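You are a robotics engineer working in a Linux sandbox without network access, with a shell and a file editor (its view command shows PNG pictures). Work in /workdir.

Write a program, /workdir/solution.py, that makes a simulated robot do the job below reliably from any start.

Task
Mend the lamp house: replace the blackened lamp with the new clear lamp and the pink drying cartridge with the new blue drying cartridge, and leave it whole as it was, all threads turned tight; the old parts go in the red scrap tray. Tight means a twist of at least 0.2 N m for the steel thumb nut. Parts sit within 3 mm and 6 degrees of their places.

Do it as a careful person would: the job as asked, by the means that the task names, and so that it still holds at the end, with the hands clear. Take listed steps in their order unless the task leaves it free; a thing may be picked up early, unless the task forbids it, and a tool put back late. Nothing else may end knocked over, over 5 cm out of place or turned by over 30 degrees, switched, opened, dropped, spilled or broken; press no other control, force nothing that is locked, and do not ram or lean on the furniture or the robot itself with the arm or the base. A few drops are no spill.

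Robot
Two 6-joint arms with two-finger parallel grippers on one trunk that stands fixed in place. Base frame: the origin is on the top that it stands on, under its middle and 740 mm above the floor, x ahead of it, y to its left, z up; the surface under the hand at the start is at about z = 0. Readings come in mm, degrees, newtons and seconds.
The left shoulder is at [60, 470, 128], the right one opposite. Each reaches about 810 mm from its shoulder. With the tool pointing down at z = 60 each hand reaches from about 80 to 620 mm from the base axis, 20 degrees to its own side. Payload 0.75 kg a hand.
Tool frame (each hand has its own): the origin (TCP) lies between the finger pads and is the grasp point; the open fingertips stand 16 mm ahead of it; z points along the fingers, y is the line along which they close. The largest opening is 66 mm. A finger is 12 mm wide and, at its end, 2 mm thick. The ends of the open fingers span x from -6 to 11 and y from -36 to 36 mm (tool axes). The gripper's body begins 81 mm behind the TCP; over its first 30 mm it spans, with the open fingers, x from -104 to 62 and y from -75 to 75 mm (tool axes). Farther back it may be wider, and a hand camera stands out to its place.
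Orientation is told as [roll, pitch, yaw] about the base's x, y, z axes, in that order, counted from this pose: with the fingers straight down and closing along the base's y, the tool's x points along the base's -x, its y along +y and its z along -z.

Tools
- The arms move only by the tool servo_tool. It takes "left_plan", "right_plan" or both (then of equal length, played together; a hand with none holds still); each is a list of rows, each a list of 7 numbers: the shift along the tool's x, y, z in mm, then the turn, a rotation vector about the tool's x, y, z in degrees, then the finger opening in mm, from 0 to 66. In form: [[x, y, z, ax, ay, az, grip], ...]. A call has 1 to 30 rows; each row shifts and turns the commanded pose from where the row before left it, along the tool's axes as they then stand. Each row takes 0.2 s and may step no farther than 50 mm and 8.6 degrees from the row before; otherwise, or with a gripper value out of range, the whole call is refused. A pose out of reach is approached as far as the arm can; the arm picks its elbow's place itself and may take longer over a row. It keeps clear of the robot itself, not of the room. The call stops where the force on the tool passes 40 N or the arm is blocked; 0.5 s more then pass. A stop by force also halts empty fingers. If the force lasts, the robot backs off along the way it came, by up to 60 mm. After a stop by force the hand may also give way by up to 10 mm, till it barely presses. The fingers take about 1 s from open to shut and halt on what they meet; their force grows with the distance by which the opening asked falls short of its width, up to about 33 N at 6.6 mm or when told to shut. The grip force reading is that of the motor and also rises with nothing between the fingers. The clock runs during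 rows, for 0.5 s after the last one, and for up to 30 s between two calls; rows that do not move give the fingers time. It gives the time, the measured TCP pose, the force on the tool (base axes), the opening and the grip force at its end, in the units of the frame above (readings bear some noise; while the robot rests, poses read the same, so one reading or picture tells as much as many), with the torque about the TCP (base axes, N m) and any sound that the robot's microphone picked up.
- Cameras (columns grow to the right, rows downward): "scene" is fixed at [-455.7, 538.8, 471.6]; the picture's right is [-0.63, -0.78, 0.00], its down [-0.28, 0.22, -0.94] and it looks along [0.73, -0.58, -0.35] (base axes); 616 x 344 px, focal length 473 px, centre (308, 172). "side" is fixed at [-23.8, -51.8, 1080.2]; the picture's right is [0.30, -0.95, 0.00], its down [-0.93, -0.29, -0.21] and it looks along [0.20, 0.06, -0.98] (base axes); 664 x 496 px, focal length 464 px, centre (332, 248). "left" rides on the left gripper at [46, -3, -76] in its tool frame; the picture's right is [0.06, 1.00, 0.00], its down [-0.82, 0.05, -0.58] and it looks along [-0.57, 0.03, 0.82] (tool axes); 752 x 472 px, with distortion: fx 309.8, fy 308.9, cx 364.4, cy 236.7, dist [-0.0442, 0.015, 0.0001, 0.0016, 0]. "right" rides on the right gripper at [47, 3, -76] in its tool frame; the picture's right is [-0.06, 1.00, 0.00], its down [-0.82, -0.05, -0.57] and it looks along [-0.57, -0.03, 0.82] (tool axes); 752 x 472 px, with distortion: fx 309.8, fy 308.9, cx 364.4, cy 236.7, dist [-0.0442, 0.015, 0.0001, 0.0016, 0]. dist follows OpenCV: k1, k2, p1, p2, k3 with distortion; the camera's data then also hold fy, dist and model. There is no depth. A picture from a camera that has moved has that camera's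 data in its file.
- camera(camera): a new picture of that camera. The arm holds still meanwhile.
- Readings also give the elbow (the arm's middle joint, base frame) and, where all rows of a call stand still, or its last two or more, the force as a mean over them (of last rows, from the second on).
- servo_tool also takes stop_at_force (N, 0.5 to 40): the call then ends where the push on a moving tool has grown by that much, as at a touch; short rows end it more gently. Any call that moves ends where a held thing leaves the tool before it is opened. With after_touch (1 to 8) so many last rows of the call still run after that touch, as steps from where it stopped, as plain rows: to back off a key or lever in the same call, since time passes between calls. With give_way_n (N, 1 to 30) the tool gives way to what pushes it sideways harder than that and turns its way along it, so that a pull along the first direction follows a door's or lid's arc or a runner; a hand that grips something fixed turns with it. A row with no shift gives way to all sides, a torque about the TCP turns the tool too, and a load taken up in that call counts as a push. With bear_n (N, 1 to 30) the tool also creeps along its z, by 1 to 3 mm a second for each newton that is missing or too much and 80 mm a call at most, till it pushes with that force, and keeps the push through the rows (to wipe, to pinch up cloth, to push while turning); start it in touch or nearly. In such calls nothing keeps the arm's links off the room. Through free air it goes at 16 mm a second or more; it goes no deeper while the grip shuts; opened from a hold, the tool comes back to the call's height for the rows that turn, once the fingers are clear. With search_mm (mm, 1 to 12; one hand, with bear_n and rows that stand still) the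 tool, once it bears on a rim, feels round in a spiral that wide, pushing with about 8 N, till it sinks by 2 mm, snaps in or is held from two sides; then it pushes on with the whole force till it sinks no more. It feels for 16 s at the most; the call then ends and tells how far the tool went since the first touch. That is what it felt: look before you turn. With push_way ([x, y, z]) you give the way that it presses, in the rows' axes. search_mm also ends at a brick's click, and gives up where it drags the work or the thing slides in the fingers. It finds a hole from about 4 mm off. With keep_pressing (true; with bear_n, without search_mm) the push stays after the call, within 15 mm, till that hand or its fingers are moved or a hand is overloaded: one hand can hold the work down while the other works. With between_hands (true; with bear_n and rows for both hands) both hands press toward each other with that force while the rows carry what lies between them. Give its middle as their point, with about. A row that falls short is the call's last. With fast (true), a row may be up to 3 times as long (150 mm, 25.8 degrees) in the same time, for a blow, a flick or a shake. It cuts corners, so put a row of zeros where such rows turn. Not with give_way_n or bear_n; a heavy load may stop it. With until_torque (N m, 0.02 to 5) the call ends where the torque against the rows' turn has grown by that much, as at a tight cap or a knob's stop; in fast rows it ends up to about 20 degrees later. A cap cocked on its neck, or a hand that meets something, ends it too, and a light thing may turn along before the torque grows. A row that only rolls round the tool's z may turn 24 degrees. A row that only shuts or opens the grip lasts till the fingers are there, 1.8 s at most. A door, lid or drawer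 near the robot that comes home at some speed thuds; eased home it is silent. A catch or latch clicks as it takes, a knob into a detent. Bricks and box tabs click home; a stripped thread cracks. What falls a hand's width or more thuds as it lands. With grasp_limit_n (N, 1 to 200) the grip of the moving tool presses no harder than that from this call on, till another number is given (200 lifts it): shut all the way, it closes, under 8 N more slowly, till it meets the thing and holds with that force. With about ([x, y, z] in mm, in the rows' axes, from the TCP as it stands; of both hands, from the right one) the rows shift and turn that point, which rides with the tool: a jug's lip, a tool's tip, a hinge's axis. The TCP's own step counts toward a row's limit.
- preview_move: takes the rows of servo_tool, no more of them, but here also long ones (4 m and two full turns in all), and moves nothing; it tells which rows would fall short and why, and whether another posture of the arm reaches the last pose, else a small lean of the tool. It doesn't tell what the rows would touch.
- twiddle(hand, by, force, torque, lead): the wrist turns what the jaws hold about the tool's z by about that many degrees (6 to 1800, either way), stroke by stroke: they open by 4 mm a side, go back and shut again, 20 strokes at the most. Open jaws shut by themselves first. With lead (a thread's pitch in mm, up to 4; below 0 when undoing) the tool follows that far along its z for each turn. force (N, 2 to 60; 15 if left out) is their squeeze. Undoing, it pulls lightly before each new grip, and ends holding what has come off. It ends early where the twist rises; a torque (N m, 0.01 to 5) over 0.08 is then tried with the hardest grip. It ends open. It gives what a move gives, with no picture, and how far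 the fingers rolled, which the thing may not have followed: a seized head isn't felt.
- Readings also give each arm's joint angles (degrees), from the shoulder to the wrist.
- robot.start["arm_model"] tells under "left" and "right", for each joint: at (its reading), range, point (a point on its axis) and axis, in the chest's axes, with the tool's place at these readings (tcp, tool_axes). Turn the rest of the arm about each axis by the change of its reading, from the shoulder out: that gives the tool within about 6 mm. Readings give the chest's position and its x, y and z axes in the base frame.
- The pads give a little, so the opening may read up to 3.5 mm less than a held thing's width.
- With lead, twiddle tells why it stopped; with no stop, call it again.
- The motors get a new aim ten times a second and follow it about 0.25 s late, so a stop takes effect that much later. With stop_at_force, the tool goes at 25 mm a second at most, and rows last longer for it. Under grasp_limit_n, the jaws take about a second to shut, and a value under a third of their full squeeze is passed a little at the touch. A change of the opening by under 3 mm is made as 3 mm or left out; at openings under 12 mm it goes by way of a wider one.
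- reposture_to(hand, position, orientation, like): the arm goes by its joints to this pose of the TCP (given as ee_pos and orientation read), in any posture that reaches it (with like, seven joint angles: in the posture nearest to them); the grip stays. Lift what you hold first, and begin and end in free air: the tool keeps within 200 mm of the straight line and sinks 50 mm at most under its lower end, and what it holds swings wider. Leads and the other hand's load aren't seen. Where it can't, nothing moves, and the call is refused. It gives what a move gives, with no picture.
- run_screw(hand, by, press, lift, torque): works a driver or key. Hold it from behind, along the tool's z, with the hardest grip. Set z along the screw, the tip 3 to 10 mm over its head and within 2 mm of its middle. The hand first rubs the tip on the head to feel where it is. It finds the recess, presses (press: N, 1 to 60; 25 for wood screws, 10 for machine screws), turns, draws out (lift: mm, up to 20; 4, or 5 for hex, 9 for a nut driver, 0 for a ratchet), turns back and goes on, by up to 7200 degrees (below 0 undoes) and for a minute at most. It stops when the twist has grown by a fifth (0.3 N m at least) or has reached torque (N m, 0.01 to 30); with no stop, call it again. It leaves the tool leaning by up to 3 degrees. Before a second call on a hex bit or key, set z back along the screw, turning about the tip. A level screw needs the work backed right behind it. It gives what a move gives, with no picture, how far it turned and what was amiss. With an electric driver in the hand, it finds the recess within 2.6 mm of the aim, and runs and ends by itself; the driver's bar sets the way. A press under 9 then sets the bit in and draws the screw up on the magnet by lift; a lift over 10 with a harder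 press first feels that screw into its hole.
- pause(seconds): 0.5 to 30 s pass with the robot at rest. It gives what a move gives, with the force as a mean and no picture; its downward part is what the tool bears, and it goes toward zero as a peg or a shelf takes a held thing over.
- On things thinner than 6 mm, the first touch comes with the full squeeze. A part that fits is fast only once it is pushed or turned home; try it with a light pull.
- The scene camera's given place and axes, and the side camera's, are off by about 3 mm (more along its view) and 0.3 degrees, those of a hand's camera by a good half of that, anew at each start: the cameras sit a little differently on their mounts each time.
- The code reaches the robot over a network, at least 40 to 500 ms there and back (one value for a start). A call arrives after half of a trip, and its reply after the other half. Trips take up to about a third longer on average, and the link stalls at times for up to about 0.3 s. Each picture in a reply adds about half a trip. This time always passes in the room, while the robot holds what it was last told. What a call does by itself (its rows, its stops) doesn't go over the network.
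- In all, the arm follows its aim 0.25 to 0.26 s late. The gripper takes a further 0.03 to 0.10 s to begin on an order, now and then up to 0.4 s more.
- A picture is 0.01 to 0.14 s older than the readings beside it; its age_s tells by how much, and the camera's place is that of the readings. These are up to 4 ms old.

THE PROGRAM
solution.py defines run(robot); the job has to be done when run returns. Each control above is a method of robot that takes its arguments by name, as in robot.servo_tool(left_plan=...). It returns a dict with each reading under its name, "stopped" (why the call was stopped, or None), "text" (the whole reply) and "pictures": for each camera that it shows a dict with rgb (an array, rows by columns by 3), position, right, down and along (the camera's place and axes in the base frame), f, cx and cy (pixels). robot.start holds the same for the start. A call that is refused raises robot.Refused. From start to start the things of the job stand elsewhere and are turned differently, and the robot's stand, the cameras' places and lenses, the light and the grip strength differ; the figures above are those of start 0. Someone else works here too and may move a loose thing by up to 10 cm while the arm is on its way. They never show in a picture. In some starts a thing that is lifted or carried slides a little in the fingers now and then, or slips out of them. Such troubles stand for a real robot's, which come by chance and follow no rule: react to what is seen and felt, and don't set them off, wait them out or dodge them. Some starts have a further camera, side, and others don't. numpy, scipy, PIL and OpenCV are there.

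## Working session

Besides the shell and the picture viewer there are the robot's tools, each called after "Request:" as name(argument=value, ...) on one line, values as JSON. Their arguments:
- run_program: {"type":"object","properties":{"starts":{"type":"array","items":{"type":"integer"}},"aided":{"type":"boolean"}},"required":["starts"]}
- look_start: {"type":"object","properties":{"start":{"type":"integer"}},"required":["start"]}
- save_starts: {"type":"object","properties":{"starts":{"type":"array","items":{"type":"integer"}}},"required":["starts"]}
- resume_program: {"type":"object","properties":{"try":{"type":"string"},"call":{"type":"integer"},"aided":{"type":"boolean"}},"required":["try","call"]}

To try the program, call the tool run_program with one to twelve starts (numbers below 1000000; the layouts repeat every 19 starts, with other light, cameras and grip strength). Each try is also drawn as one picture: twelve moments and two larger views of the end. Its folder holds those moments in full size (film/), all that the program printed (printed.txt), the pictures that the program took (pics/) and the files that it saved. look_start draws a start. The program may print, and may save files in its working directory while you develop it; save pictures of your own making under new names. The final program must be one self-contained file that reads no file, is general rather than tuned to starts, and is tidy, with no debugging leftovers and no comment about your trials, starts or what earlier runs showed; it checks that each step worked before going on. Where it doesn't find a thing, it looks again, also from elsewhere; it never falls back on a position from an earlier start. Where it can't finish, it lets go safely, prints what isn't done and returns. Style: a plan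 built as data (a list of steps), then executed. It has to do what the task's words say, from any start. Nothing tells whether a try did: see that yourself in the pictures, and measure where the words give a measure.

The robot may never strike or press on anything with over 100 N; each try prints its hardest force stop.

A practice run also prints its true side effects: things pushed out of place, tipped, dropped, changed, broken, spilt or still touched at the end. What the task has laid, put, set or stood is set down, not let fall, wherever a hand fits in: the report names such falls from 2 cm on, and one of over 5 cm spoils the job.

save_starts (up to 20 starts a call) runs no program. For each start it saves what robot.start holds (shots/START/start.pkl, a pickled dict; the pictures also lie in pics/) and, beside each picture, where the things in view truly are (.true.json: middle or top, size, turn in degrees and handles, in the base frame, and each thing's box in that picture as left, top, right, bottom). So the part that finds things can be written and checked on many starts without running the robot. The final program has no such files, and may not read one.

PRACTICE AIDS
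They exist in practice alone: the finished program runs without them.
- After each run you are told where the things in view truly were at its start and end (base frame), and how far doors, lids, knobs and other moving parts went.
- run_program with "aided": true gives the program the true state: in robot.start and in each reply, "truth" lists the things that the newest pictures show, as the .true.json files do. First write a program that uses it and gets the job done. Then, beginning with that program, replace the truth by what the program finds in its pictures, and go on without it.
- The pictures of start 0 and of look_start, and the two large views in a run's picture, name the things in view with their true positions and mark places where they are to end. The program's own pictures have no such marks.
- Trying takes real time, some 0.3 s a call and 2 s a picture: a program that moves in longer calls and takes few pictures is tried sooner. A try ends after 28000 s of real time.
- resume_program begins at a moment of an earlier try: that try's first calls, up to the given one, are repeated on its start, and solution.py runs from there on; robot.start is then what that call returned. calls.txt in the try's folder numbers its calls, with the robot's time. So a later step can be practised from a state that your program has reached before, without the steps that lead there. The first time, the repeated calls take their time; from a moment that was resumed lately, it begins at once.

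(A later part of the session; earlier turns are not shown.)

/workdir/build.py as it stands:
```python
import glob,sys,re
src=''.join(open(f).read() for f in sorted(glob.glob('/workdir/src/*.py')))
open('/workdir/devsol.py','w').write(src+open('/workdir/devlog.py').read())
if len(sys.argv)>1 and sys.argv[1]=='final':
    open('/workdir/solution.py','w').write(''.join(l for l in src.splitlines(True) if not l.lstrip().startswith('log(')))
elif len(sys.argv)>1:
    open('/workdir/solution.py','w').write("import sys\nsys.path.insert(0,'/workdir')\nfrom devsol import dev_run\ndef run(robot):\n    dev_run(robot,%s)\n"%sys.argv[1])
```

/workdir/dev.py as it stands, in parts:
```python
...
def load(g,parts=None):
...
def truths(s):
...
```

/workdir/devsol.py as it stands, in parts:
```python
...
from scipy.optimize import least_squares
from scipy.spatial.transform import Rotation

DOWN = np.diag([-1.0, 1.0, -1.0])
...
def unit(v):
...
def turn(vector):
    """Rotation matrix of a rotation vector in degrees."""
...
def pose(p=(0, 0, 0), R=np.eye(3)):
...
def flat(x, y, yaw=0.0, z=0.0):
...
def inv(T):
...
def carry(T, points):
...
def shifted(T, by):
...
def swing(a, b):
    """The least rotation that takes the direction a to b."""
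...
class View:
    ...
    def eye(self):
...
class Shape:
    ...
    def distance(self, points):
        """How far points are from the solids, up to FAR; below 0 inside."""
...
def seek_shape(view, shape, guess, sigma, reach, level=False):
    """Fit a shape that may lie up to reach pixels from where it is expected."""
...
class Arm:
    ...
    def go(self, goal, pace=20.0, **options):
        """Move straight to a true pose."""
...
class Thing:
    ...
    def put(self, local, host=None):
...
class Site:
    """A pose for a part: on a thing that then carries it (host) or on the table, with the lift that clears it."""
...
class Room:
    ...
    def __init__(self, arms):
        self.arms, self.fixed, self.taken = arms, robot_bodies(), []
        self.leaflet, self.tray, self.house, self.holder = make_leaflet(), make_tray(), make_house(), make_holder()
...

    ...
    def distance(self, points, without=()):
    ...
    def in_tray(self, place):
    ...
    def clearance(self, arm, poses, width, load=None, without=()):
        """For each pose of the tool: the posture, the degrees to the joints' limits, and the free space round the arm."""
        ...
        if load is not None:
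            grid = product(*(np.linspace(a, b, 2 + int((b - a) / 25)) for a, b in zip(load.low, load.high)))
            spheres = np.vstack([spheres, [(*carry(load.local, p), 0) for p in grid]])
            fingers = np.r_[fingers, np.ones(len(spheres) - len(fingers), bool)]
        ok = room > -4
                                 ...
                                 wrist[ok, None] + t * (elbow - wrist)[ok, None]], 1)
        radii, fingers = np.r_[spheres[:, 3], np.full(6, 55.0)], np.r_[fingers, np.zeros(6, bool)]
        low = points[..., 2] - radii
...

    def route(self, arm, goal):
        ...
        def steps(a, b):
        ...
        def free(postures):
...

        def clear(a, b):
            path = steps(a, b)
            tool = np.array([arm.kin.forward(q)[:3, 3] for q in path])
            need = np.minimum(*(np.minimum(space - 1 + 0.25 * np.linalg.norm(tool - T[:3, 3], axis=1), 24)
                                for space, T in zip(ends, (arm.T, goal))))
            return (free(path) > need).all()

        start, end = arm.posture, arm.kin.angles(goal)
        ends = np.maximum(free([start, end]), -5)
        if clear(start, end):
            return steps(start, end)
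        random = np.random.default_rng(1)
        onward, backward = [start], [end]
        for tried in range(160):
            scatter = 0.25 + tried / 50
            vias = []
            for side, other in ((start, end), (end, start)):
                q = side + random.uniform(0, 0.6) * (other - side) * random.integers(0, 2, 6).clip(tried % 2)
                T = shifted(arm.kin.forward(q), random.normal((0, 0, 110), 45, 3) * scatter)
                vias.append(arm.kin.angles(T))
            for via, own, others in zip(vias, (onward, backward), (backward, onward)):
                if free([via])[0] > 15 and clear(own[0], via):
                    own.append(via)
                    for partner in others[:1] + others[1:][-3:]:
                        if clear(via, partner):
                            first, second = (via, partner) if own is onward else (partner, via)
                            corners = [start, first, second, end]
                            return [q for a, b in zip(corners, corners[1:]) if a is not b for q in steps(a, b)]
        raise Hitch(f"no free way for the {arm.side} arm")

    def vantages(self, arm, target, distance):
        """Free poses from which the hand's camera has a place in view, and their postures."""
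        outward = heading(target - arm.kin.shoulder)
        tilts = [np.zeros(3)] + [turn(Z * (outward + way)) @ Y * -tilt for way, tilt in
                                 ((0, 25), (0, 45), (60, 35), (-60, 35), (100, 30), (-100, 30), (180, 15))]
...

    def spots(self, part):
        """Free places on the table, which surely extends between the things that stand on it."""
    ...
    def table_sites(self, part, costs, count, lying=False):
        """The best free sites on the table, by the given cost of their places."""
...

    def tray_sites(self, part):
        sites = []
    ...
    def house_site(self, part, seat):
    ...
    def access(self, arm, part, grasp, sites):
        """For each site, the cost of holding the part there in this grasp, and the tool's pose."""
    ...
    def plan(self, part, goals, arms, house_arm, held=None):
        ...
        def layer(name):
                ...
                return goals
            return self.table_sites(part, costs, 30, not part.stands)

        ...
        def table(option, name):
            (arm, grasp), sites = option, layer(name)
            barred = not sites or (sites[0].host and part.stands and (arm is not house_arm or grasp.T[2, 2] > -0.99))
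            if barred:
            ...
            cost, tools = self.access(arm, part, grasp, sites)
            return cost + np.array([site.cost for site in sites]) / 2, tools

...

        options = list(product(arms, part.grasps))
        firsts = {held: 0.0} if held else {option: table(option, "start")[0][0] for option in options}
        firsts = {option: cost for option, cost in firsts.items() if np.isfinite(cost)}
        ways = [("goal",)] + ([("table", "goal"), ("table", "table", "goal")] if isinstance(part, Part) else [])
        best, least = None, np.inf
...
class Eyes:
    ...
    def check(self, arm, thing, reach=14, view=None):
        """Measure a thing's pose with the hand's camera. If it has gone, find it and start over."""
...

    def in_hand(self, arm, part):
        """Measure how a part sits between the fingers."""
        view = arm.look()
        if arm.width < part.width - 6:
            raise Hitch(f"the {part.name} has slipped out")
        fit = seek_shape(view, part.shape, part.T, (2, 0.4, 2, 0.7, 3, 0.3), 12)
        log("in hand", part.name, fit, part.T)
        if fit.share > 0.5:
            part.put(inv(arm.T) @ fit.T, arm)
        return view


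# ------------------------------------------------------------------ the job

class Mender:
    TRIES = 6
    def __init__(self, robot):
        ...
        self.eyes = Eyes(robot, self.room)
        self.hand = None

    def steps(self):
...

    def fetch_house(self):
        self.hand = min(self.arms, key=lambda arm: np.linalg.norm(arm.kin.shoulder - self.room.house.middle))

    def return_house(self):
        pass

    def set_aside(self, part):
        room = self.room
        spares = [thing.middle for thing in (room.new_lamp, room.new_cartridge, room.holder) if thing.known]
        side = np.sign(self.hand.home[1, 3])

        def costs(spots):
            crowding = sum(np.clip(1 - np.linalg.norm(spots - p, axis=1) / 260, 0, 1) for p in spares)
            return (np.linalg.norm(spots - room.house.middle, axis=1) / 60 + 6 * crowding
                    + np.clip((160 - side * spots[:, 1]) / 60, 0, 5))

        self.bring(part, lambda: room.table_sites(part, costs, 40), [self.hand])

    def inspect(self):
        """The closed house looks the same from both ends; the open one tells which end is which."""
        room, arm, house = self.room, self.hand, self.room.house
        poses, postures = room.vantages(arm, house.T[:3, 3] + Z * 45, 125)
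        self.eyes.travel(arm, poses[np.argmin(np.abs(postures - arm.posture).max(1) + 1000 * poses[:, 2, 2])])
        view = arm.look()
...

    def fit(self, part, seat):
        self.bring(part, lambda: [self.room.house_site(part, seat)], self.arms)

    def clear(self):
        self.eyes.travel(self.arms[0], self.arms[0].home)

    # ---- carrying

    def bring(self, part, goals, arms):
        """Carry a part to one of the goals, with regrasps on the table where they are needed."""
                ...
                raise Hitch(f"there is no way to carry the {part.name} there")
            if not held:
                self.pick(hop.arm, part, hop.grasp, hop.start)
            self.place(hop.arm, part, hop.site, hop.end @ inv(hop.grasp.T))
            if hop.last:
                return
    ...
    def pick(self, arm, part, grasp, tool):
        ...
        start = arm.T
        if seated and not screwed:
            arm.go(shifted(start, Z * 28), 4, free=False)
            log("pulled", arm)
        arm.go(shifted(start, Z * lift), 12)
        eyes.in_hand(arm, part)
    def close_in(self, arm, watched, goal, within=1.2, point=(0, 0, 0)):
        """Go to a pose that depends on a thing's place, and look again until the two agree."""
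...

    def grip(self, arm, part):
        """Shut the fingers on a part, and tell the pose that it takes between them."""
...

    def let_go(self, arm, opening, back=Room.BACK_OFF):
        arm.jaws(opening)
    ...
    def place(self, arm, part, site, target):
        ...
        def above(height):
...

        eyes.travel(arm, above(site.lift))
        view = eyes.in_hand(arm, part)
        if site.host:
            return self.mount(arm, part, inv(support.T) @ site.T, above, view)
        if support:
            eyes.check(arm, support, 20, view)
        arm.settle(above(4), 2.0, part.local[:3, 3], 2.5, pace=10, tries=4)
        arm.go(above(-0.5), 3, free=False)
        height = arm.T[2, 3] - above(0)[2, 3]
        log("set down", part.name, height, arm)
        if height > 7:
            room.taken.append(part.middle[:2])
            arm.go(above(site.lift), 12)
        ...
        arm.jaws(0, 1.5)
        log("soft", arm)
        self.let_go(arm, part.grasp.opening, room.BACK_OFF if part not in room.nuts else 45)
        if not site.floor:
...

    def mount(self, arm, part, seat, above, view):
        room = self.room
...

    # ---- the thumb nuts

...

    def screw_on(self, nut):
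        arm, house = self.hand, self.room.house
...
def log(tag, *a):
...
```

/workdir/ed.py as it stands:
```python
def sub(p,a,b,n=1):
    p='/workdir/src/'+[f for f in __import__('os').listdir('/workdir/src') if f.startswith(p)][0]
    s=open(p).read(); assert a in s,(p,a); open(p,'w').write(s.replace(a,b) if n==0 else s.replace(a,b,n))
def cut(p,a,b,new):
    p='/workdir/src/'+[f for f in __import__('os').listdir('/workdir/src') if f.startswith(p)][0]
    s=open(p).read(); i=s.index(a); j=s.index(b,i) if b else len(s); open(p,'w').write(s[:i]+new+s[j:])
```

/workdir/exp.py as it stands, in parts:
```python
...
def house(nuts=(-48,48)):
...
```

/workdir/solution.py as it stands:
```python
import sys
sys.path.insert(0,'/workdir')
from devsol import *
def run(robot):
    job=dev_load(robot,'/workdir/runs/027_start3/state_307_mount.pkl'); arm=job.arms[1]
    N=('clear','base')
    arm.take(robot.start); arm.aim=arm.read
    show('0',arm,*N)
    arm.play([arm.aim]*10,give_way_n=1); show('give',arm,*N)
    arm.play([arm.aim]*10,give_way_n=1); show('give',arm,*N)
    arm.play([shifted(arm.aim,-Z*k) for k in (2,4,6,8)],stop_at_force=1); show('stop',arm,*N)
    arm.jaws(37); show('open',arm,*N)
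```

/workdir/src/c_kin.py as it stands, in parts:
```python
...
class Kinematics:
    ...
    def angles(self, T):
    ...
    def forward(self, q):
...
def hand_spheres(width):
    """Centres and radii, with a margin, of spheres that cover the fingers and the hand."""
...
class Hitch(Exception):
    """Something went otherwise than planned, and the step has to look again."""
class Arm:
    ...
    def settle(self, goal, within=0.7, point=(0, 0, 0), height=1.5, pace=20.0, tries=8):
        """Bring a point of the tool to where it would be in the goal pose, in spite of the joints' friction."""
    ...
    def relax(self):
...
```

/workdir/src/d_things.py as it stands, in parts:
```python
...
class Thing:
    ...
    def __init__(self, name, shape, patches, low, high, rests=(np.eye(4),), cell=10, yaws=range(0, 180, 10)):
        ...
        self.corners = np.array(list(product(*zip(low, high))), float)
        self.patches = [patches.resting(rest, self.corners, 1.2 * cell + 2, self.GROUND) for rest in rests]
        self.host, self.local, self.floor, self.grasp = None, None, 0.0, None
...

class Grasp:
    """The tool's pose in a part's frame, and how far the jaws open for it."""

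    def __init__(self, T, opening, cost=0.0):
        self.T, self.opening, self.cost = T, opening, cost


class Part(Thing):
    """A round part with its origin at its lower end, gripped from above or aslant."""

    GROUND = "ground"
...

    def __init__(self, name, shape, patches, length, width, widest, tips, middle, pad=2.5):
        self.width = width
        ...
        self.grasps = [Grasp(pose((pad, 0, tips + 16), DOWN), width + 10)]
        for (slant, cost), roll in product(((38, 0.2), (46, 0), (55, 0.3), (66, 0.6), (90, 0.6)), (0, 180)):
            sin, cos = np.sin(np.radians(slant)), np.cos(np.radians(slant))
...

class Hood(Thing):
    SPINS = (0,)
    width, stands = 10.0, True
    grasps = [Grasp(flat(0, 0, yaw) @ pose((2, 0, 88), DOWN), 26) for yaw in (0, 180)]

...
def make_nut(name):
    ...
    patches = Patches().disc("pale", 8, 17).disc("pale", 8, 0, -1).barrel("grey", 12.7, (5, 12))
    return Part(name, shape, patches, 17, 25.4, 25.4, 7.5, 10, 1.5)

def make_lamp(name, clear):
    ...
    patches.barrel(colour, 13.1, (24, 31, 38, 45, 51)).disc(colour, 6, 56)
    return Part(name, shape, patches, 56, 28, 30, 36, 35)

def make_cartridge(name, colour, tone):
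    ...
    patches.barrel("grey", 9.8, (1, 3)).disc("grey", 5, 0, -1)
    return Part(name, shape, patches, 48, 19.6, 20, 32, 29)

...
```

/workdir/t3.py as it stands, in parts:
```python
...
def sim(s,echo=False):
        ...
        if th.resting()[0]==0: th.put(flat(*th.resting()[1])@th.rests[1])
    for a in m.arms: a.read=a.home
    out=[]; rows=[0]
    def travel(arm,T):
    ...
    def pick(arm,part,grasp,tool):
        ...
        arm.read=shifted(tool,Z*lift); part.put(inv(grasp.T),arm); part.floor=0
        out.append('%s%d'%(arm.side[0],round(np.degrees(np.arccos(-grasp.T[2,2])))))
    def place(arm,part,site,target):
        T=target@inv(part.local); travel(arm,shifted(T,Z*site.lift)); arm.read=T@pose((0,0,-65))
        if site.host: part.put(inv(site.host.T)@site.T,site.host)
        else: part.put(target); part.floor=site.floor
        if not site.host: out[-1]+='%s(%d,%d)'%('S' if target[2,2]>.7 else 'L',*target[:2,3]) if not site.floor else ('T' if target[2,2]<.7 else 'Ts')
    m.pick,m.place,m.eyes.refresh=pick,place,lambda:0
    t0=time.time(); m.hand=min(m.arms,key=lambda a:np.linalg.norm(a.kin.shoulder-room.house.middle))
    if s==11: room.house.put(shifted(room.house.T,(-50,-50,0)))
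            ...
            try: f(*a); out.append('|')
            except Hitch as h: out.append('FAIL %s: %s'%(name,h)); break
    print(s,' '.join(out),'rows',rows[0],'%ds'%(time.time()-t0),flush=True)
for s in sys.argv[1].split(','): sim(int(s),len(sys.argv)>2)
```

```bash
cd /workdir && cat > t9.py <<'E'
exec(open('t3.py').read().rsplit('for s in',1)[0].replace("except Hitch as h: out.append('FAIL %s: %s'%(name,h)); break","except Hitch as h: print(out,h); return m,name,a"))
for s in (0,7,14):
    m,name,a=sim(s); room=m.room; part=a[0]; print(part.T.round(2).tolist())
    for arm in m.arms:
        for g in part.grasps[-2:]:
            T=part.T@g.T; print(arm.side,[np.round(x[0],1).tolist() for x in room.clearance(arm,[T],g.opening,without=[part])],[np.round(x[0],1).tolist() for x in room.clearance(arm,[shifted(T,Z*45)],g.opening,without=[part])[1:]])
for s in (6,):
    m,name,a=sim(s); room=m.room; sp,space=room.spots(room.hood); print(sp[:,:2].astype(int).tolist())
E
python3 t9.py
```

```text
['l0S(0,180)', '|', 'l0S(180,330)', '|', 'l0S(-30,300)', '|', 'r55T', '|'] there is no way to carry the clear lamp there
[[0.0, -0.96, -0.26, 230.95], [0.0, 0.26, -0.96, -266.13], [1.0, 0.0, 0.0, 14.1], [0.0, 0.0, 0.0, 1.0]]
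left [[-78.0, 83.3, 0.0, -0.0, 96.7, -152.7], -13.0, -99.0] [-13.0, -99.0]
left [[-78.2, 83.4, 0.0, -0.0, 96.6, 27.1], -13.0, -99.0] [-13.0, -99.0]
right [[46.7, 4.9, 130.3, 0.0, 44.8, -27.9], 30.8, -10.3] [36.5, 30.0]
right [[46.0, 4.0, 131.3, 0.0, 44.7, 151.4], 19.7, -10.3] [19.7, 30.0]
['r0S(120,-270)', '|', 'r0S(-90,-300)', '|', 'r0S(-120,-150)', '|', 'r46T', '|'] there is no way to carry the clear lamp there
[[0.0, -0.53, 0.85, -125.66], [0.0, -0.85, -0.53, 21.79], [1.0, 0.0, 0.0, 14.5], [0.0, 0.0, 0.0, 1.0]]
left [[-108.8, 45.4, 68.8, 0.0, 65.9, 103.5], 31.8, -26.8] [35.1, -36.2]
left [[-108.1, 45.6, 68.3, -0.0, 66.1, -75.8], 31.6, -31.8] [34.8, -41.3]
right [[108.5, 47.1, 65.7, 0.0, 67.2, -39.2], 30.1, -33.4] [33.2, -39.7]
right [[108.1, 46.2, 67.2, 0.0, 66.5, 140.4], 30.7, -34.0] [30.7, -41.3]
['l0S(150,300)', '|', 'l0S(-60,270)', '|', 'l0S(240,90)', '|', 'l55T', '|'] there is no way to carry the clear lamp there
[[0.0, 0.44, -0.9, 255.95], [-0.0, 0.9, 0.44, -34.24], [1.0, 0.0, 0.0, 14.1], [0.0, 0.0, 0.0, 1.0]]
left [[-71.2, 50.5, 59.5, 0.0, 70.0, -45.3], 26.7, -10.3] [29.6, 14.6]
left [[-71.6, 49.7, 61.1, 0.0, 69.3, 134.2], 27.5, -10.3] [30.5, 14.6]
right [[69.6, 43.3, 72.5, -0.0, 64.1, 95.4], 33.9, -10.3] [37.3, 14.6]
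right [[70.3, 43.4, 72.3, 0.0, 64.2, -83.8], 33.8, -10.3] [37.2, 14.6]
['l0S(-90,330)', '|', 'l0S(60,90)', '|'] there is no way to carry the hood there
[[-30, -300], [0, -270], [0, -240], [30, -270], [30, -240], [60, -270], [90, -270], [90, -240]]
```

```bash
cd /workdir && cat > t9.py <<'E'
exec(open('t3.py').read().rsplit('for s in',1)[0].replace("except Hitch as h: out.append('FAIL %s: %s'%(name,h)); break","except Hitch as h: print(out,h); return m,name,a"))
for s in (14,):
    m,name,a=sim(s); room=m.room; part=a[0]; g=part.grasps[-1]; T=part.T@g.T; sp=hand_spheres(g.opening); P=carry(T,sp[:,:3])
    print(T.round(1),(P[:,2]-sp[:,3]).min(),part.rests[1].round(1))
    for th in room.things: print(th.name,(th.shape.distance(carry(inv(th.T),P))-sp[:,3]).min().round(1),end='; ')
E
python3 t9.py
```

```text
['l0S(150,300)', '|', 'l0S(-60,270)', '|', 'l0S(240,90)', '|', 'l55T', '|'] there is no way to carry the clear lamp there
[[  0.9  -0.4   0.  221.7]
 [ -0.4  -0.9   0.  -17.7]
 [  0.   -0.   -1.   20.1]
 [  0.    0.    0.    1. ]] 4.039999999999999 [[ -0.   -0.    1.  -28. ]
 [  0.   -1.    0.    0. ]
 [  1.    0.    0.   14.5]
 [  0.    0.    0.    1. ]]
leaflet 43.0; tray 43.0; lamp house 43.0; holder 43.0; blue cartridge 28.6; clear lamp 5.0; hood -10.3; thumb nut 43.0; thumb nut 43.0; blackened lamp 43.0; pink cartridge 43.0; 
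```

```bash
cd /workdir && python3 - <<'E'
from ed import *
cut('d','        for (slant, cost), roll in product','class Hood','''        slants = {38: 0.2, 46: 0, 55: 0.3, 66: 0.6, 90: 0.6, 115: 3, 132: 3}
        for slant, roll, lean, along in product(slants, (0, 180), (0, -20, 20), (0, -10, 9)):
            sin, cos = np.sin(np.radians(slant)), abs(np.cos(np.radians(slant)))
            beyond = min(10, (lying[2, 3] - 2.5 - 5.5 * cos - (width / 2 + 4) * np.sin(np.radians(abs(lean)))) / sin)
            if beyond > 2 and (not along or (slant >= 66 and not self.stands)):
                held = pose(Z * (middle + along), turn(Z * lean) @ turn(Y * slant) @ DOWN @ turn(Z * roll))
                cost = slants[slant] + 0.7 * (roll == 0) + 3 * bool(lean) + 3 * bool(along)
                self.grasps.append(Grasp(held @ pose((-3, 0, beyond - 16)), width + (9 if cost < 3 else 7), cost))


''')
cut('e','    def spots(self','    def tray_sites','''    def table_sites(self, part, costs, count):
        """The best free sites on the table, which surely extends between the things that stand on it."""
        feet = [(x, y) for x in (-120, 140) for y in (-470, 470)]
        outline = np.vstack([feet] + [carry(thing.T, thing.corners)[:, :2] for thing in self.things
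                                      if thing.known and thing.host is None])
        sides = ConvexHull(outline).equations
        spots = np.array([(x, y, 0.0) for x in range(-300, 640, 30) for y in range(-360, 361, 30)])
        spots = spots[[not self.in_tray(p) and all(np.linalg.norm(p - t) > 45 for t in self.taken) for p in spots]]
        rests = [flat(0, 0, yaw) @ part.rests[not part.stands] for yaw in range(0, 360, 30 if part not in self.nuts else 360)]
        points = spots[:, None, None] + np.array([carry(rest, part.hull) for rest in rests])
        inside = -(points[..., :2] @ sides[:, :2].T + sides[:, 2]).max((2, 3))
        space = self.distance(points, [part]).min(2)
        total = costs(spots)[:, None] + np.clip((55 - space) / 15, 0, 3) + np.clip((60 - inside) / 40, 0, 2)
        total[(space < 20) | (inside < 0)] = np.inf
        return [Site(shifted(rests[k], spots[i]), cost=total[i, k]) for i in np.argsort(total.min(1))[:count]
                for k in np.flatnonzero(np.isfinite(total[i]))]

''')
sub('a','from scipy.spatial.transform','from scipy.spatial import ConvexHull\nfrom scipy.spatial.transform')
sub('d','''        self.patches = [patches''','''        self.hull = np.array(list(product(*(np.linspace(a, b, 2 + int((b - a) / 28)) for a, b in zip(low, high)))))
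        self.patches = [patches''')
sub('e','''            grid = product(*(np.linspace(a, b, 2 + int((b - a) / 25)) for a, b in zip(load.low, load.high)))
            spheres = np.vstack([spheres, [(*carry(load.local, p), 0) for p in grid]])
''','''            spheres = np.vstack([spheres, np.c_[carry(load.local, load.hull), np.zeros(len(load.hull))]])
''')
sub('e','self.table_sites(part, costs, 30, not part.stands)','self.table_sites(part, costs, 30)')
sub('e','''        options = list(product(arms, part.grasps))
        firsts = {held: 0.0} if held else {option: table(option, "start")[0][0] for option in options}
        firsts = {option: cost for option, cost in firsts.items() if np.isfinite(cost)}
''','''        options = [(arm, grasp) for arm, grasp in product(arms, part.grasps) if grasp.cost < 3]
        firsts = {held: 0.0} if held else {o: table(o, "start")[0][0] for o in product(arms, part.grasps)}
        firsts = {o: firsts[o] for rank, o in enumerate(sorted(firsts, key=firsts.get))
                  if np.isfinite(firsts[o]) and (o in options or rank < 6)}
''')
sub('e','''(sites[0].host and part.stands and (arm is not house_arm or grasp.T[2, 2] > -0.99))''','''(sites[0].host and (grasp.cost >= 3 or part.stands and (arm is not house_arm or grasp.T[2, 2] > -0.99)))''')
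cut('g','    def fetch_house','    def return_house','''    def fetch_house(self):
        room = self.room
        self.hand = min(self.arms, key=lambda arm: np.linalg.norm(arm.kin.shoulder - room.house.middle)
                        - 0.2 * np.linalg.norm(arm.kin.shoulder - room.tray.middle))

''')
cut('g','        spares = [thing','    def inspect','''        side = np.sign(self.hand.home[1, 3])

        def costs(spots):
            crowding = sum(np.clip(1 - np.linalg.norm(spots - thing.middle, axis=1) / 260, 0, 1) * weight
                           for thing, weight in ((room.new_lamp, 12), (room.new_cartridge, 12), (room.house, 6)) if thing.known)
            reach = np.linalg.norm(spots - self.hand.kin.shoulder, axis=1)
            return (np.linalg.norm(spots - room.house.middle, axis=1) / 60 + crowding + np.clip((reach - 480) / 20, 0, 9)
                    + np.clip((270 - reach) / 20, 0, 9) + np.clip((160 - side * spots[:, 1]) / 60, 0, 5))

        kept = [site.T[:3, 3] for site in room.table_sites(room.hood, costs, 1)[:1] if part is not room.hood]
        self.bring(part, lambda: room.table_sites(
            part, lambda spots: costs(spots) + sum(9 * (np.linalg.norm(spots - p, axis=1) < 130) for p in kept), 60), [self.hand])

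''')
s=open('t3.py').read()
s=s.replace("m.hand=min(m.arms,key=lambda a:np.linalg.norm(a.kin.shoulder-room.house.middle))","m.hand=min(m.arms,key=lambda arm: np.linalg.norm(arm.kin.shoulder - room.house.middle)- 0.2 * np.linalg.norm(arm.kin.shoulder - room.tray.middle))")
s=s.replace("    for a in m.arms: a.read=a.home\n","""    import dev; tr=dev.truths(s)
    for th,n in ((room.new_lamp,'clear lamp'),(room.new_cartridge,'blue drying cartridge'),(room.holder,'spares holder')):
        way,pl=th.resting()
        if n in tr:
            yaw=tr[n]['yaw']; pl[:2]=tr[n]['centre'][:2]; pl[2]=min((yaw+k*90 for k in range(-4,5)),key=lambda y:abs(y-pl[2])); th.put(flat(*pl)@th.rests[way])
    for a in m.arms: a.read=a.home
""")
s=s.replace("out.append('%s%d'%(arm.side[0],round(np.degrees(np.arccos(-grasp.T[2,2])))))","out.append('%s%d%s'%(arm.side[0],round(np.degrees(np.arccos(-grasp.T[2,2]))),'*'*int(grasp.cost//3)+('u' if grasp.T[2,0]>.1 else '')))")
open('t3.py','w').write(s)
E
python3 build.py; cat > all3.sh <<'E'
(timeout 550 python3 t3.py 0,1,2,3,4,5,6,7,8,9 > v/o1.txt 2>&1 &) ; timeout 550 python3 t3.py 10,11,12,13,14,15,16,17,18 > v/o2.txt 2>&1; while pgrep -f "t3.py 0,1" >/dev/null; do sleep 2; done; cat v/o1.txt v/o2.txt
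E
export OMP_NUM_THREADS=1; bash all3.sh
```

```text
0 l0S(-90,120) | l0S(180,330) | l0S(0,240) | r55T | r66**L(224,-144) r46 | l46uT | l66 | l0 | l0 | l0 | rows 480 19s
1 l0S(180,270) | l0S(120,240) | l0S(-30,240) | r55T | l46u | r55uT | r115*L(129,-72) l46 | l0 | l0 | l0 | rows 573 14s
2 l0S(180,330) | l0S(-90,90) | l0S(-60,240) | r46T | r55 | l46uT | l46u | l0 | l0 | l0 | rows 502 12s
3 l0S(210,270) | l0S(120,240) | l0S(-30,210) | r55T | r90L(62,-90) r55 | r55T | r90L(66,-90) r46 | l0 | l0 | l0 | rows 453 16s
4 l0S(210,270) | l0S(120,240) | l0S(-30,210) | r46T | l66u | FAIL put the pink cartridge in the tray: no free way for the left arm rows 248 12s
5 l0S(120,240) | l0S(210,270) | l0S(-30,240) | r46T | l66u | FAIL put the pink cartridge in the tray: no free way for the left arm rows 264 14s
6 r0S(120,-240) | r0S(90,-300) | r0S(-30,-240) | l55T | l90uL(-62,180) l46 | l55T | r66u | r0 | r0 | r0 | rows 543 15s
7 r0S(120,-240) | r0S(90,-300) | r0S(-120,-300) | r46uT | l132*L(-180,208) FAIL fit the clear lamp: no free way for the right arm rows 276 15s
8 l0S(-90,270) | l0S(-90,150) | l0S(210,270) | r55T | l90L(196,84) r46 | l46uT | l46 | l0 | l0 | l0 | rows 523 19s
9 l0S(120,240) | l0S(210,270) | l0S(-30,180) | r46T | l90L(125,-15) r46 | l46uT | l66 | l0 | l0 | l0 | rows 539 15s
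10 l0S(240,300) | l0S(-90,120) | l0S(-60,270) | r46T | r90uL(272,-180) r46 | r46T | l55u | l0 | l0 | l0 | rows 519 20s
11 r0S(330,-240) | r0S(-90,-300) | r0S(-30,-180) | r55L(360,88) l90T | l90L(474,74) r55 | l66T | l66u | r0 | r0 | r0 | rows 722 23s
12 l0S(240,270) | l0S(-90,120) | l0S(0,240) | r46T | r46u | l46uT | r46u | l0 | l0 | l0 | rows 569 13s
13 l0S(180,240) | l0S(150,150) | l0S(30,210) | r55T | r90L(-46,-234) r46 | r55uT | FAIL fit the blue cartridge: there is no way to carry the blue cartridge there rows 297 13s
14 l0S(240,240) | l0S(-60,120) | l0S(-90,270) | l55T | l46u | l46L(168,9) r90T | l90L(222,110) l46 | l0 | l0 | l0 | rows 537 23s
15 l0S(210,270) | l0S(150,210) | l0S(0,240) | r55T | r90L(344,-144) r46 | r55uT | r90L(288,-39) r46 | l0 | l0 | l0 | rows 526 18s
16 l0S(210,270) | l0S(120,240) | l0S(-30,240) | r55T | r66u | l46uT | r90L(69,-77) r46 | l0 | l0 | l0 | rows 526 12s
17 l0S(240,270) | l0S(120,240) | l0S(-30,240) | r46T | r46 | l46uT | r46L(270,-204) l46 | l0 | l0 | l0 | rows 604 13s
18 l0S(210,300) | l0S(-90,120) | l0S(-30,240) | r55T | r55 | l55T | r66u | FAIL put on the hood: no free way for the right arm rows 375 12s
```

```bash
cd /workdir && python3 - <<'E'
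from ed import *
cut('e','        def clear(a, b):','    def vantages','''        def clear(a, b):
            path = steps(a, b)
            tool = np.array([arm.kin.forward(q)[:3, 3] for q in path])
            need = np.minimum(*(np.minimum(space - 1 + margin / 96 * np.linalg.norm(tool - T[:3, 3], axis=1), margin)
                                for space, T in zip(ends, (arm.T, goal))))
            return (free(path) > need).all()

        def straightened(corners):
            if len(corners) < 2:
                return []
            onward = next(i for i in range(len(corners) - 1, 0, -1) if i == 1 or clear(corners[0], corners[i]))
            return steps(corners[0], corners[onward]) + straightened(corners[onward:])

        start, end, tucked = arm.posture, arm.kin.angles(goal), arm.kin.angles(arm.home)
        ends, random = np.maximum(free([start, end]), -5), np.random.default_rng(len(self.troubles))
        trees = [[start]], [[end]]
        for tried in range(900):
            margin = (24, 12, 4)[tried // 300]
            own, other = trees[tried % 2], trees[1 - tried % 2]
            branch = own[int(len(own) * random.uniform() ** 2) * (tried > 40)]
            if tried % 300:
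                aim = np.r_[branch[-1][0], tucked[1:5], branch[-1][5]] if tried > 40 and tried % 4 < 2 else other[0][0]
                q = branch[-1] + random.uniform(0, 0.6) * (aim - branch[-1]) * random.integers(0, 2, 6).clip(tried % 3 > 0)
                via = arm.kin.angles(shifted(arm.kin.forward(q), random.normal((0, 0, 90), 45, 3) * min(0.25 + tried / 80, random.uniform(0.2, 1.6))))
                if free([via])[0] < 0.6 * margin or not clear(branch[-1], via):
                    continue
                own.append(branch := branch + [via])
            for partner in other[:1] + sorted(other[1:], key=lambda chain: np.abs(chain[-1] - branch[-1]).sum())[:2]:
                if clear(branch[-1], partner[-1]):
                    corners = branch + partner[::-1]
                    return straightened(corners[::-1] if tried % 2 else corners)
        raise Hitch(f"no free way for the {arm.side} arm")

''')
sub('e','self.arms, self.fixed, self.taken = arms, robot_bodies(), []','self.arms, self.fixed, self.taken, self.troubles = arms, robot_bodies(), [], []')
sub('e','''            return cost + np.array([site.cost for site in sites]) / 2, tools''','''            return cost + np.array([site.cost for site in sites]) / 2 + 2 * self.troubles.count((part, *option)), tools''')
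sub('e','np.full(6, 55.0)]','np.full(6, 55.0)]')
E
python3 build.py; export OMP_NUM_THREADS=1; (python3 t3.py 4,5,18 > v/o1.txt 2>&1 &); cat > t9.py <<'E'
exec(open('t3.py').read().rsplit('for s in',1)[0].replace("except Hitch as h: out.append('FAIL %s: %s'%(name,h)); break","except Hitch as h: print(out,h); return m,name,a"))
for s in (7,13):
    r=sim(s)
    if not r: continue
    m,name,a=r; room=m.room; part=a[0]
    print(s,name,'house',room.house.resting()[1],'leaf',room.leaflet.resting()[1],'part',part.resting(),'holder',room.holder.resting()[1],'lamp',room.new_lamp.resting()[1],'cart',room.new_cartridge.resting()[1])
    for sites in ([room.house_site(part,part.local)] if part.host else [Site(part.T)], [room.house_site(part,a[1])] if len(a)>1 else []):
        if sites: print([[round(float(room.access(arm,part,g,sites)[0][0]),1) for g in part.grasps if g.cost<3] for arm in m.arms])
E
python3 t9.py; sleep 15; cat v/o1.txt
```

```text
7 r0S(120,-240) | r0S(90,-300) | r0S(-120,-300) | r46uT | l132*L(-180,208) r46 | l46L(-180,234) l90T | l46 | r0 | r0 | r0 | rows 632 23s
['l0S(180,240)', '|', 'l0S(150,150)', '|', 'l0S(30,210)', '|', 'r55T', '|', 'r90L(-46,-234)', 'r46', '|', 'r55uT', '|'] there is no way to carry the blue cartridge there
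13 fit the blue cartridge house [169.1  -0.1 107.5] leaf [419.1  54.8 -79.3] part (1, array([ 224., -126.,   -5.])) holder [ 230. -240.   90.] lamp [174.6 -17.3 107.5] cart [ 224. -126.   -5.]
[[inf, inf, inf, inf, inf, inf, inf, inf, inf, inf, inf], [inf, inf, inf, inf, inf, inf, inf, inf, inf, inf, inf]]
[[0.0, 5.8, 4.7, inf, 5.5, inf, inf, inf, inf, inf, inf], [0.1, 4.6, 3.2, 5.0, 4.1, 6.0, 5.1, inf, inf, inf, inf]]
4 l0S(210,270) | l0S(120,240) | l0S(-30,210) | r46T | l66u | l55T | r55u | l0 | l0 | l0 | rows 514 15s
5 l0S(120,240) | l0S(210,270) | l0S(-30,240) | r46T | l66u | l46uT | r66 | l0 | l0 | l0 | rows 509 13s
18 l0S(210,300) | l0S(-90,120) | l0S(-30,240) | r55T | r55 | l55T | r66u | l0 | l0 | l0 | rows 487 15s
```

```bash
cd /workdir && export OMP_NUM_THREADS=1; cat > t9.py <<'E'
exec(open('t3.py').read().rsplit('for s in',1)[0].replace("except Hitch as h: out.append('FAIL %s: %s'%(name,h)); break","except Hitch as h: print(out,h); return m,name,a"))
m,name,a=sim(13); room=m.room; part=a[0]; arm=m.arms[1]
for g in part.grasps:
    T=part.T@g.T; sp=hand_spheres(g.opening); P=carry(T,sp[:,:3])
    d={th.name:(th.shape.distance(carry(inv(th.T),P))-sp[:,3]) for th in room.things if th is not part}; k=min(d,key=lambda n:d[n].min())
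    q,rm,fr=room.clearance(arm,[T,shifted(T,Z*45),T@pose((0,0,-65))],g.opening,without=[part])
    if T[2,2]<0 and 60<np.degrees(np.arccos(-g.T[2,2]))<120 and abs(g.T[2,3]-29)<9: print(round(np.degrees(np.arccos(-g.T[2,2]))),g.cost,k,d[k].min().round(1),sp[d[k].argmin()],rm,fr)
E
python3 t9.py
```

```text
['l0S(180,240)', '|', 'l0S(150,150)', '|', 'l0S(30,210)', '|', 'r55T', '|', 'r90L(-46,-234)', 'r46', '|', 'r55uT', '|'] there is no way to carry the blue cartridge there
66 1.2999999999999998 holder -7.8 [ 9.9 20.8  4.   1.7] [38.6 41.4 40.2] [-7.8 28.7 35. ]
66 4.3 holder -7.8 [ 9.9 19.8  4.   1.7] [39.4 42.2 41. ] [-7.8 28.7 35. ]
66 0.6 holder -8.4 [ -5.3 -20.8   4.    1.7] [41.3 45.8 41.7] [-8.4 28.8 15.7]
66 3.6 holder -8.4 [ -5.3 -19.8   4.    1.7] [42.1 46.7 42.6] [-8.4 28.8 24.2]
90 1.2999999999999998 holder -7.0 [ 8.7 18.3 10.   1.4] [39.  46.8 50.4] [-7.  28.4 34. ]
90 4.3 holder -6.8 [ 8.7 17.3 10.   1.4] [39.3 47.1 50.6] [-6.8 28.4 35. ]
90 4.3 holder -3.2 [ 7.7 15.2 15.   1.1] [37.9 36.9 31.8] [-3.2 20.2 23.9]
90 7.3 holder -4.0 [ 7.7 15.2 15.   1.1] [37.5 36.7 31.6] [-4.  28.3 31.8]
90 4.3 holder -8.8 [-5.3 19.8  4.   1.7] [15.2 23.9 26.7] [-8.8 28.1 35. ]
90 7.3 holder -8.8 [-5.3 19.8  4.   1.7] [15.7 24.3 27.1] [-8.8 28.1 35. ]
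90 0.6 holder -7.1 [ -3.2 -18.3  10.    1.4] [39.2 47.  50.5] [-7.1 28.4 35. ]
90 3.6 holder -6.2 [ -5.3 -19.8   4.    1.7] [38.8 46.7 50.3] [-6.2 28.  33.5]
90 3.6 holder -3.2 [ -1.4 -15.2  15.    1.1] [37.6 36.8 31.6] [-3.2 26.3 31.3]
90 6.6 holder -2.3 [ -1.4 -15.2  15.    1.1] [38.1 37.  31.9] [-2.3 18.7 22.6]
90 3.6 holder -8.8 [  9.9 -19.8   4.    1.7] [15.5 24.2 27. ] [-8.8 28.1 35. ]
90 6.6 holder -8.8 [ -5.3 -19.8   4.    1.7] [14.9 23.6 26.5] [-8.8 28.1 35. ]
115 3.7 holder -7.5 [-5.3 19.8  4.   1.7] [35.4 42.3 46.1] [-7.5 16.  18.9]
115 6.7 lamp house -9.2 [-23. -63. -93.  19.] [34.9 41.8 45.6] [-9.2 16.6 18. ]
115 3.0 holder -7.6 [  9.9 -19.8   4.    1.7] [35.5 42.4 46.2] [-7.6 18.7 18.8]
115 6.0 lamp house -10.2 [ 23.  63. -93.  19.] [35.  41.9 45.7] [-10.2  18.6  16.6]
```

View /workdir/shots/13/pics/000_side.png

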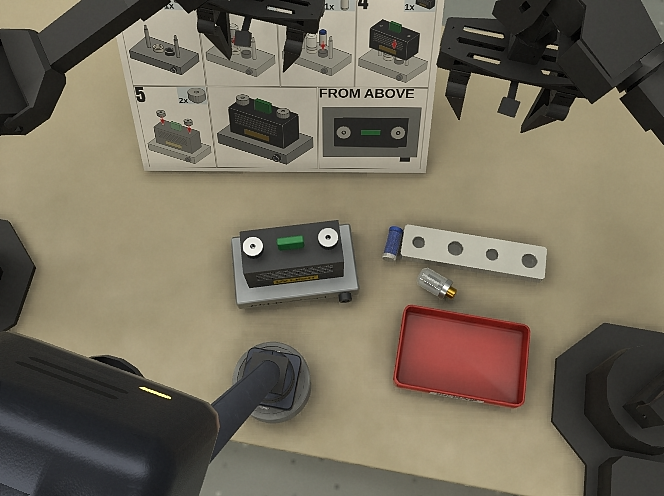

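```bash
cd /workdir && python3 - <<'E'
from ed import *
cut('d','class Grasp','class Part','''class Grasp:
    """The tool's pose in a part's frame, the part's width there, and how far the jaws open for it."""

    AWKWARD = 3

    def __init__(self, T, width, play, cost=0.0):
        self.T, self.width, self.opening, self.cost = T, width, width + play, cost


''')
cut('d','    def __init__(self, name, shape, patches, length','class Hood','''    def __init__(self, name, shape, patches, length, width, widest, middle):
        radius, self.stands = (width + widest) / 4, length < width
        lying = pose(Z * radius, turn(Y * 90) @ turn(Z * 180)) @ pose((0, 0, -length / 2))
        super().__init__(name, shape, patches, (-widest / 2, -widest / 2, 0), (widest / 2, widest / 2, length),
                         (np.eye(4), lying), 5, range(0, 360, 20))
        self.grasps = [Grasp(pose((1.5, 0, length + 6.5), DOWN), width, 10)] if self.stands else []
        slants = {38: 0.2, 46: 0, 55: 0.3, 66: 0.6, 90: 0.6, 115: 3, 132: 3}
        for slant, roll, lean, along in product(slants, (0, 180), (0, -20, 20), (0, -10, 9)):
            sin, cos = np.sin(np.radians(slant)), abs(np.cos(np.radians(slant)))
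            beyond = min(10, (radius - 2.5 - 5.5 * cos - (width / 2 + 4) * np.sin(np.radians(abs(lean)))) / sin)
            if beyond > 2 and (not along or (slant >= 66 and not self.stands)):
                held = pose(Z * (middle + along), turn(Z * lean) @ turn(Y * slant) @ DOWN @ turn(Z * roll))
                cost = slants[slant] + 0.7 * (roll == 0) + Grasp.AWKWARD * (bool(lean) + bool(along))
                self.grasps.append(Grasp(held @ pose((-3, 0, beyond - 16)), width, 9, cost))
        for roll, lean in product((90, -90), (0, -25, 25)):
            held = pose(Z * length / 2, turn(Z * lean) @ turn(Y * 90) @ DOWN @ turn(Z * roll))
            self.grasps.append(Grasp(held @ pose((-3, 0, min(radius - 4, 8) - 16)), length, 9, 4 + abs(lean) / 25))


''')
sub('d','''    width, stands = 10.0, True
    grasps = [Grasp(flat(0, 0, yaw) @ pose((2, 0, 88), DOWN), 26)''','''    stands = True
    grasps = [Grasp(flat(0, 0, yaw) @ pose((2, 0, 88), DOWN), 10, 16)''')
sub('d','17, 25.4, 25.4, 7.5, 10, 1.5)','17, 25.4, 25.4, 10)')
sub('d','56, 28, 30, 36, 35)','56, 28, 30, 35)')
sub('d','48, 19.6, 20, 32, 29)','48, 19.6, 20, 29)')
sub('d','gripped from above or aslant','gripped from above, aslant or by its ends')
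sub('e','grasp.cost >= 3 or','grasp.cost >= Grasp.AWKWARD or')
sub('e','if grasp.cost < 3]','if grasp.cost < Grasp.AWKWARD]')
cut('f','    def in_hand','','''    def in_hand(self, arm, part):
        """Measure how a part sits between the fingers."""
        if arm.width < part.grasp.width - 7:
            raise Hitch(f"the {part.name} has slipped out")
        view = arm.look()
        sigma = np.abs(np.array([(2.5, 0.4, 2.5), (0.6, 2.5, 0.6)]) @ part.local[:3, :3]).ravel()
        fit = seek_shape(view, part.shape, part.T, sigma, 12)
        log("in hand", part.name, fit, part.T)
        if fit.share < 0.5:
            fit = max(fit, seek_shape(view, part.shape, part.T, 4 * sigma, 45), key=lambda f: f.share)
            log("in hand again", part.name, fit, part.T)
        if fit.share > 0.5:
            part.put(inv(arm.T) @ fit.T, arm)
        return view
''')
cut('g','    def fit(self','    def clear','''    def fit(self, part, seat):
        if part.host is not self.room.house:
            self.bring(part, lambda: [self.room.house_site(part, seat)], self.arms)
        if part in self.room.nuts:
            self.tighten(part)
        elif part is not self.room.hood:
            self.press_home(part)

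''')
cut('g','            if not held:\n','            if hop.last','''            self.room.troubles.append((part, hop.arm, hop.grasp))
            if not held:
                self.pick(hop.arm, part, hop.grasp, hop.start)
            self.place(hop.arm, part, hop.site, hop.end @ inv(hop.grasp.T))
            self.room.troubles.pop()
''')
cut('g','        if seated and not screwed:','        arm.go(shifted(start, Z * lift)','''        if seated and not part.stands:
            self.pull(arm, part)
''')
cut('g','    def grip(self','    def let_go','''    def work(self, arm, end, forces, point, done=lambda: False):
        """Move straight up or down toward a pose, with the next force whenever the hand gets no further."""
        way, forces = Z * np.sign(end[2, 3] - arm.T[2, 3]), list(forces)

        def left():
            return (carry(end, point) - carry(arm.T, point)) @ way

        while forces and left() > 1 and not done():
            before = left()
            arm.push(shifted(end, -way * max(before - 4, 0)), way * forces[0], point)
            log("work", forces[0], left(), arm)
            if before - left() < 1.5 or arm.stopped:
                forces.pop(0)
        return left()

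    def pull(self, arm, part):
        start = arm.T
        self.work(arm, shifted(start, Z * 15), (5, 9, 12, 15, 18, 22, 26, 30), part.local[:3, 3])
        arm.go(shifted(start, Z * 30), 5, free=False)
        log("pulled", arm.T[2, 3] - start[2, 3], arm)

    def grip(self, arm, part):
        """Shut the fingers on a part, and tell the pose that it takes between them."""
        grasp = part.grasp
        seen, meant, height = inv(arm.T) @ part.T, inv(grasp.T), carry(grasp.T, Z * 10)[2]
        arm.jaws(0)
        log("grip", part.name, arm.width)
        if not grasp.width - 4.5 < arm.width < grasp.width + 4:
            self.let_go(arm, grasp.opening)
            raise Hitch(f"the fingers missed the {part.name}")
        axis = unit(seen[:3, 2] * (1, 0, 1) + meant[:3, 2] * Y)
        return pose(carry(seen, Z * height) * (1, 0, 1) - axis * height, swing(meant[:3, 2], axis) @ meant[:3, :3])

''')
sub('g','''        arm.go(above(-0.5), 3, free=False)
''','''        arm.go(above(-1), 3, free=False)
''')
sub('g','room.taken.append(part.middle[:2])','room.taken.append(part.middle * (1, 1, 0))')
sub('g','        log("soft", arm)\n','')
sub('g','return self.mount(arm, part, inv(support.T) @ site.T, above, view)','return self.mount(arm, part, inv(support.T) @ site.T, above)')
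sub('g','''        eyes.travel(arm, above(site.lift))
''','''        if site.host and part is room.hood:
            self.peek(arm, part, above(site.lift))
        eyes.travel(arm, above(site.lift))
''')
sub('g','''        if site.host:
            return self.mount''','''        if support and part is not room.hood:
            eyes.check(arm, support, 24, view)
        if site.host:
            return self.mount''')
sub('g','''        if support:
            eyes.check(arm, support, 20, view)
''','')
cut('g','    def mount(self','    # ---- the thumb nuts','''    def peek(self, arm, part, over):
        """The hood in the hand hides what is below it, so look at the lamp house from beside it."""
        poses = np.array([over @ pose((0, way * 75, 0)) for way in (-1, 1)])
        _, room, free = self.room.clearance(arm, poses, arm.width, part)
        self.eyes.travel(arm, poses[np.argmax(np.minimum(room, free))])
        self.eyes.check(arm, self.room.house, 24, self.eyes.in_hand(arm, part))

    def mount(self, arm, part, seat, above):
        room, eyes = self.room, self.eyes
        depth, forces = {room.hood: (12, (2, 4)), room.new_lamp: (11, (3, 7)),
                         room.new_cartridge: (13.7, (3, 8, 13, 18))}.get(part, (9, (2,)))
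        point = carry(part.local, Z * (63 if part is room.hood else 0))
        if part is room.hood:
            arm.settle(above(depth + 3), 0.5, point, pace=8, tries=10)
        else:
            arm.settle(above(depth + 20), 1.5, point, 4, tries=3)
            eyes.check(arm, room.house, 10, eyes.in_hand(arm, part))
            self.close_in(arm, room.house, lambda: above(depth + 4), 0.8, point)
        log("mark", "mount")
        self.clicks = self.heard()
        left = self.work(arm, above(-3), forces, point) - 3
        if left > depth - 5 and part not in room.nuts:
            arm.bear(-Z, 8, search_mm=5)
            log("searched", arm)
            arm.relax()
            left = self.work(arm, pose(np.r_[arm.T[:2, 3], above(-3)[2, 3]], arm.T[:3, :3]), forces, point) - 3
            if left > depth - 5:
                arm.go(above(depth + 25), 8)
                raise Hitch(f"the {part.name} does not go in")
        arm.push(arm.T, 0 * Z)
        part.put(seat if part not in room.nuts else shifted(seat, Z * 6), room.house)
        self.let_go(arm, part.grasp.opening, room.BACK_OFF if part not in room.nuts else 40)
        eyes.check(arm, room.house)

    def heard(self):
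        return sum(arm.clicks for arm in self.arms)

    def press_home(self, part):
        """Press a part into its socket with the shut fingertips: the lamp till it clicks, the cartridge to its stop."""
        room, eyes, arm, tip = self.room, self.eyes, self.hand, np.array([3.4, 0, 16.1])
        clicks = part is room.new_lamp
        arm.grip = 0.0
        grasp = Grasp(pose(Z * part.high[2], DOWN) @ pose(-tip), 0, 0)
        hold = inv(part.T) @ room.access(arm, part, grasp, [Site(part.T)])[1][0]

        def over(height):
            return shifted(part.T @ hold, Z * height)

        eyes.travel(arm, over(45))
        eyes.check(arm, room.house, 26)
        self.close_in(arm, room.house, lambda: over(12), 1.5, tip)
        left = self.work(arm, over(-8), (4, 12, 20, 27, 33) if clicks else (4, 12, 20, 26), tip,
                         lambda: clicks and self.heard() > self.clicks) - 8
        arm.push(arm.T, 0 * Z)
        arm.go(over(45), 10)
        log("pressed", left, self.heard() - self.clicks)
        if left < -6:
            part.near = part.middle
            part.put(None)
            raise Hitch(f"the {part.name} is not in its socket")
        if left > 3 or (clicks and self.heard() == self.clicks):
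            raise Hitch(f"the {part.name} is not home")

''')
sub('g','def screw_on(self, nut):','def tighten(self, nut):')
sub('g','if arm.width < part.width - 6:','if arm.width < part.grasp.width - 7:')
sub('g','        self.hand = None\n','        self.hand, self.clicks = None, 0\n')
s=open('t3.py').read()
s=s.replace("m.pick,m.place,m.eyes.refresh=pick,place,lambda:0","m.pick,m.place,m.eyes.refresh=pick,place,lambda:0; m.tighten=m.press_home=lambda p:0")
open('t3.py','w').write(s)
E
export OMP_NUM_THREADS=1; python3 build.py "stop=14,state='/workdir/runs/020_start3/state_232_step9.pkl'"; python3 t3.py 13,0
```

```text
13 l0S(180,240) | l0S(150,150) | l0S(30,210) | r55T | r90L(-46,-234) r46 | r55uT | r90*L(-48,-230) r46 | l0 | l0 | l0 | rows 471 18s
0 l0S(-90,120) | l0S(180,330) | l0S(0,240) | r55T | r66**L(224,-144) r46 | l46uT | l66 | l0 | l0 | l0 | rows 472 17s
```

Request:
resume_program(try="runs/020_start3", call=232, aided=true)

```text
start 3: the program ran to its end; ended at 476 s after 45 calls; force stops 0; side effects: lamp bulb old is still touched; picture: runs/032_start3/film.png
truly, at the start (base frame, mm): lamp house base middle [175.0, 71.0, 52.0], turned -64.0 degrees; lamp hood middle [180.0, 73.0, 75.0], turned -64.0 degrees; blue drying cartridge middle [257.0, -110.0, 10.0], turned 161.0 degrees; clear lamp middle [175.0, -81.0, 14.0], turned 24.0 degrees; steel thumb nut middle [159.0, 117.0, 104.0], turned -64.0 degrees; steel thumb nut middle [201.0, 30.0, 104.0], turned -64.0 degrees; lamp scrap top [30.0, -240.0, 4.0], turned -90.0 degrees; leaflet middle [404.0, 73.0, 133.0], turned -89.0 degrees; spares holder middle [180.0, -240.0, 10.0], turned -90.0 degrees; red scrap tray middle [30.0, -240.0, 15.0], turned -90.0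 degrees
truly, at the end (base frame, mm): lamp house base middle [174.0, 73.0, 52.0], turned -65.0 degrees; lamp hood middle [1.0, 150.0, 45.0], turned -90.0 degrees; blue drying cartridge middle [257.0, -110.0, 10.0], turned 161.0 degrees; clear lamp middle [175.0, -81.0, 14.0], turned 24.0 degrees; steel thumb nut middle [179.0, 244.0, 9.0], turned -75.0 degrees; steel thumb nut middle [91.0, 213.0, 9.0], turned -127.0 degrees; blackened lamp middle [28.0, -263.0, 70.0], turned 108.0 degrees; pink drying cartridge middle [187.0, 56.0, 54.0], turned -65.0 degrees; lamp scrap top [30.0, -240.0, 4.0], turned -90.0 degrees; red scrap tray middle [30.0, -240.0, 15.0], turned -90.0 degrees; spares holder middle [180.0, -240.0, 10.0], turned -90.0 degrees
put the blackened lamp in the tray: the tray is not where it was
put the blackened lamp in the tray: the tray is not where it was
put the blackened lamp in the tray: the tray is not where it was
put the blackened lamp in the tray: the tray is not where it was
put the blackened lamp in the tray: the tray is not where it was
put the blackened lamp in the tray: the tray is not where it was
FAILED 9 put the blackened lamp in the tray
calls 277 wall 68 cpu 10
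```

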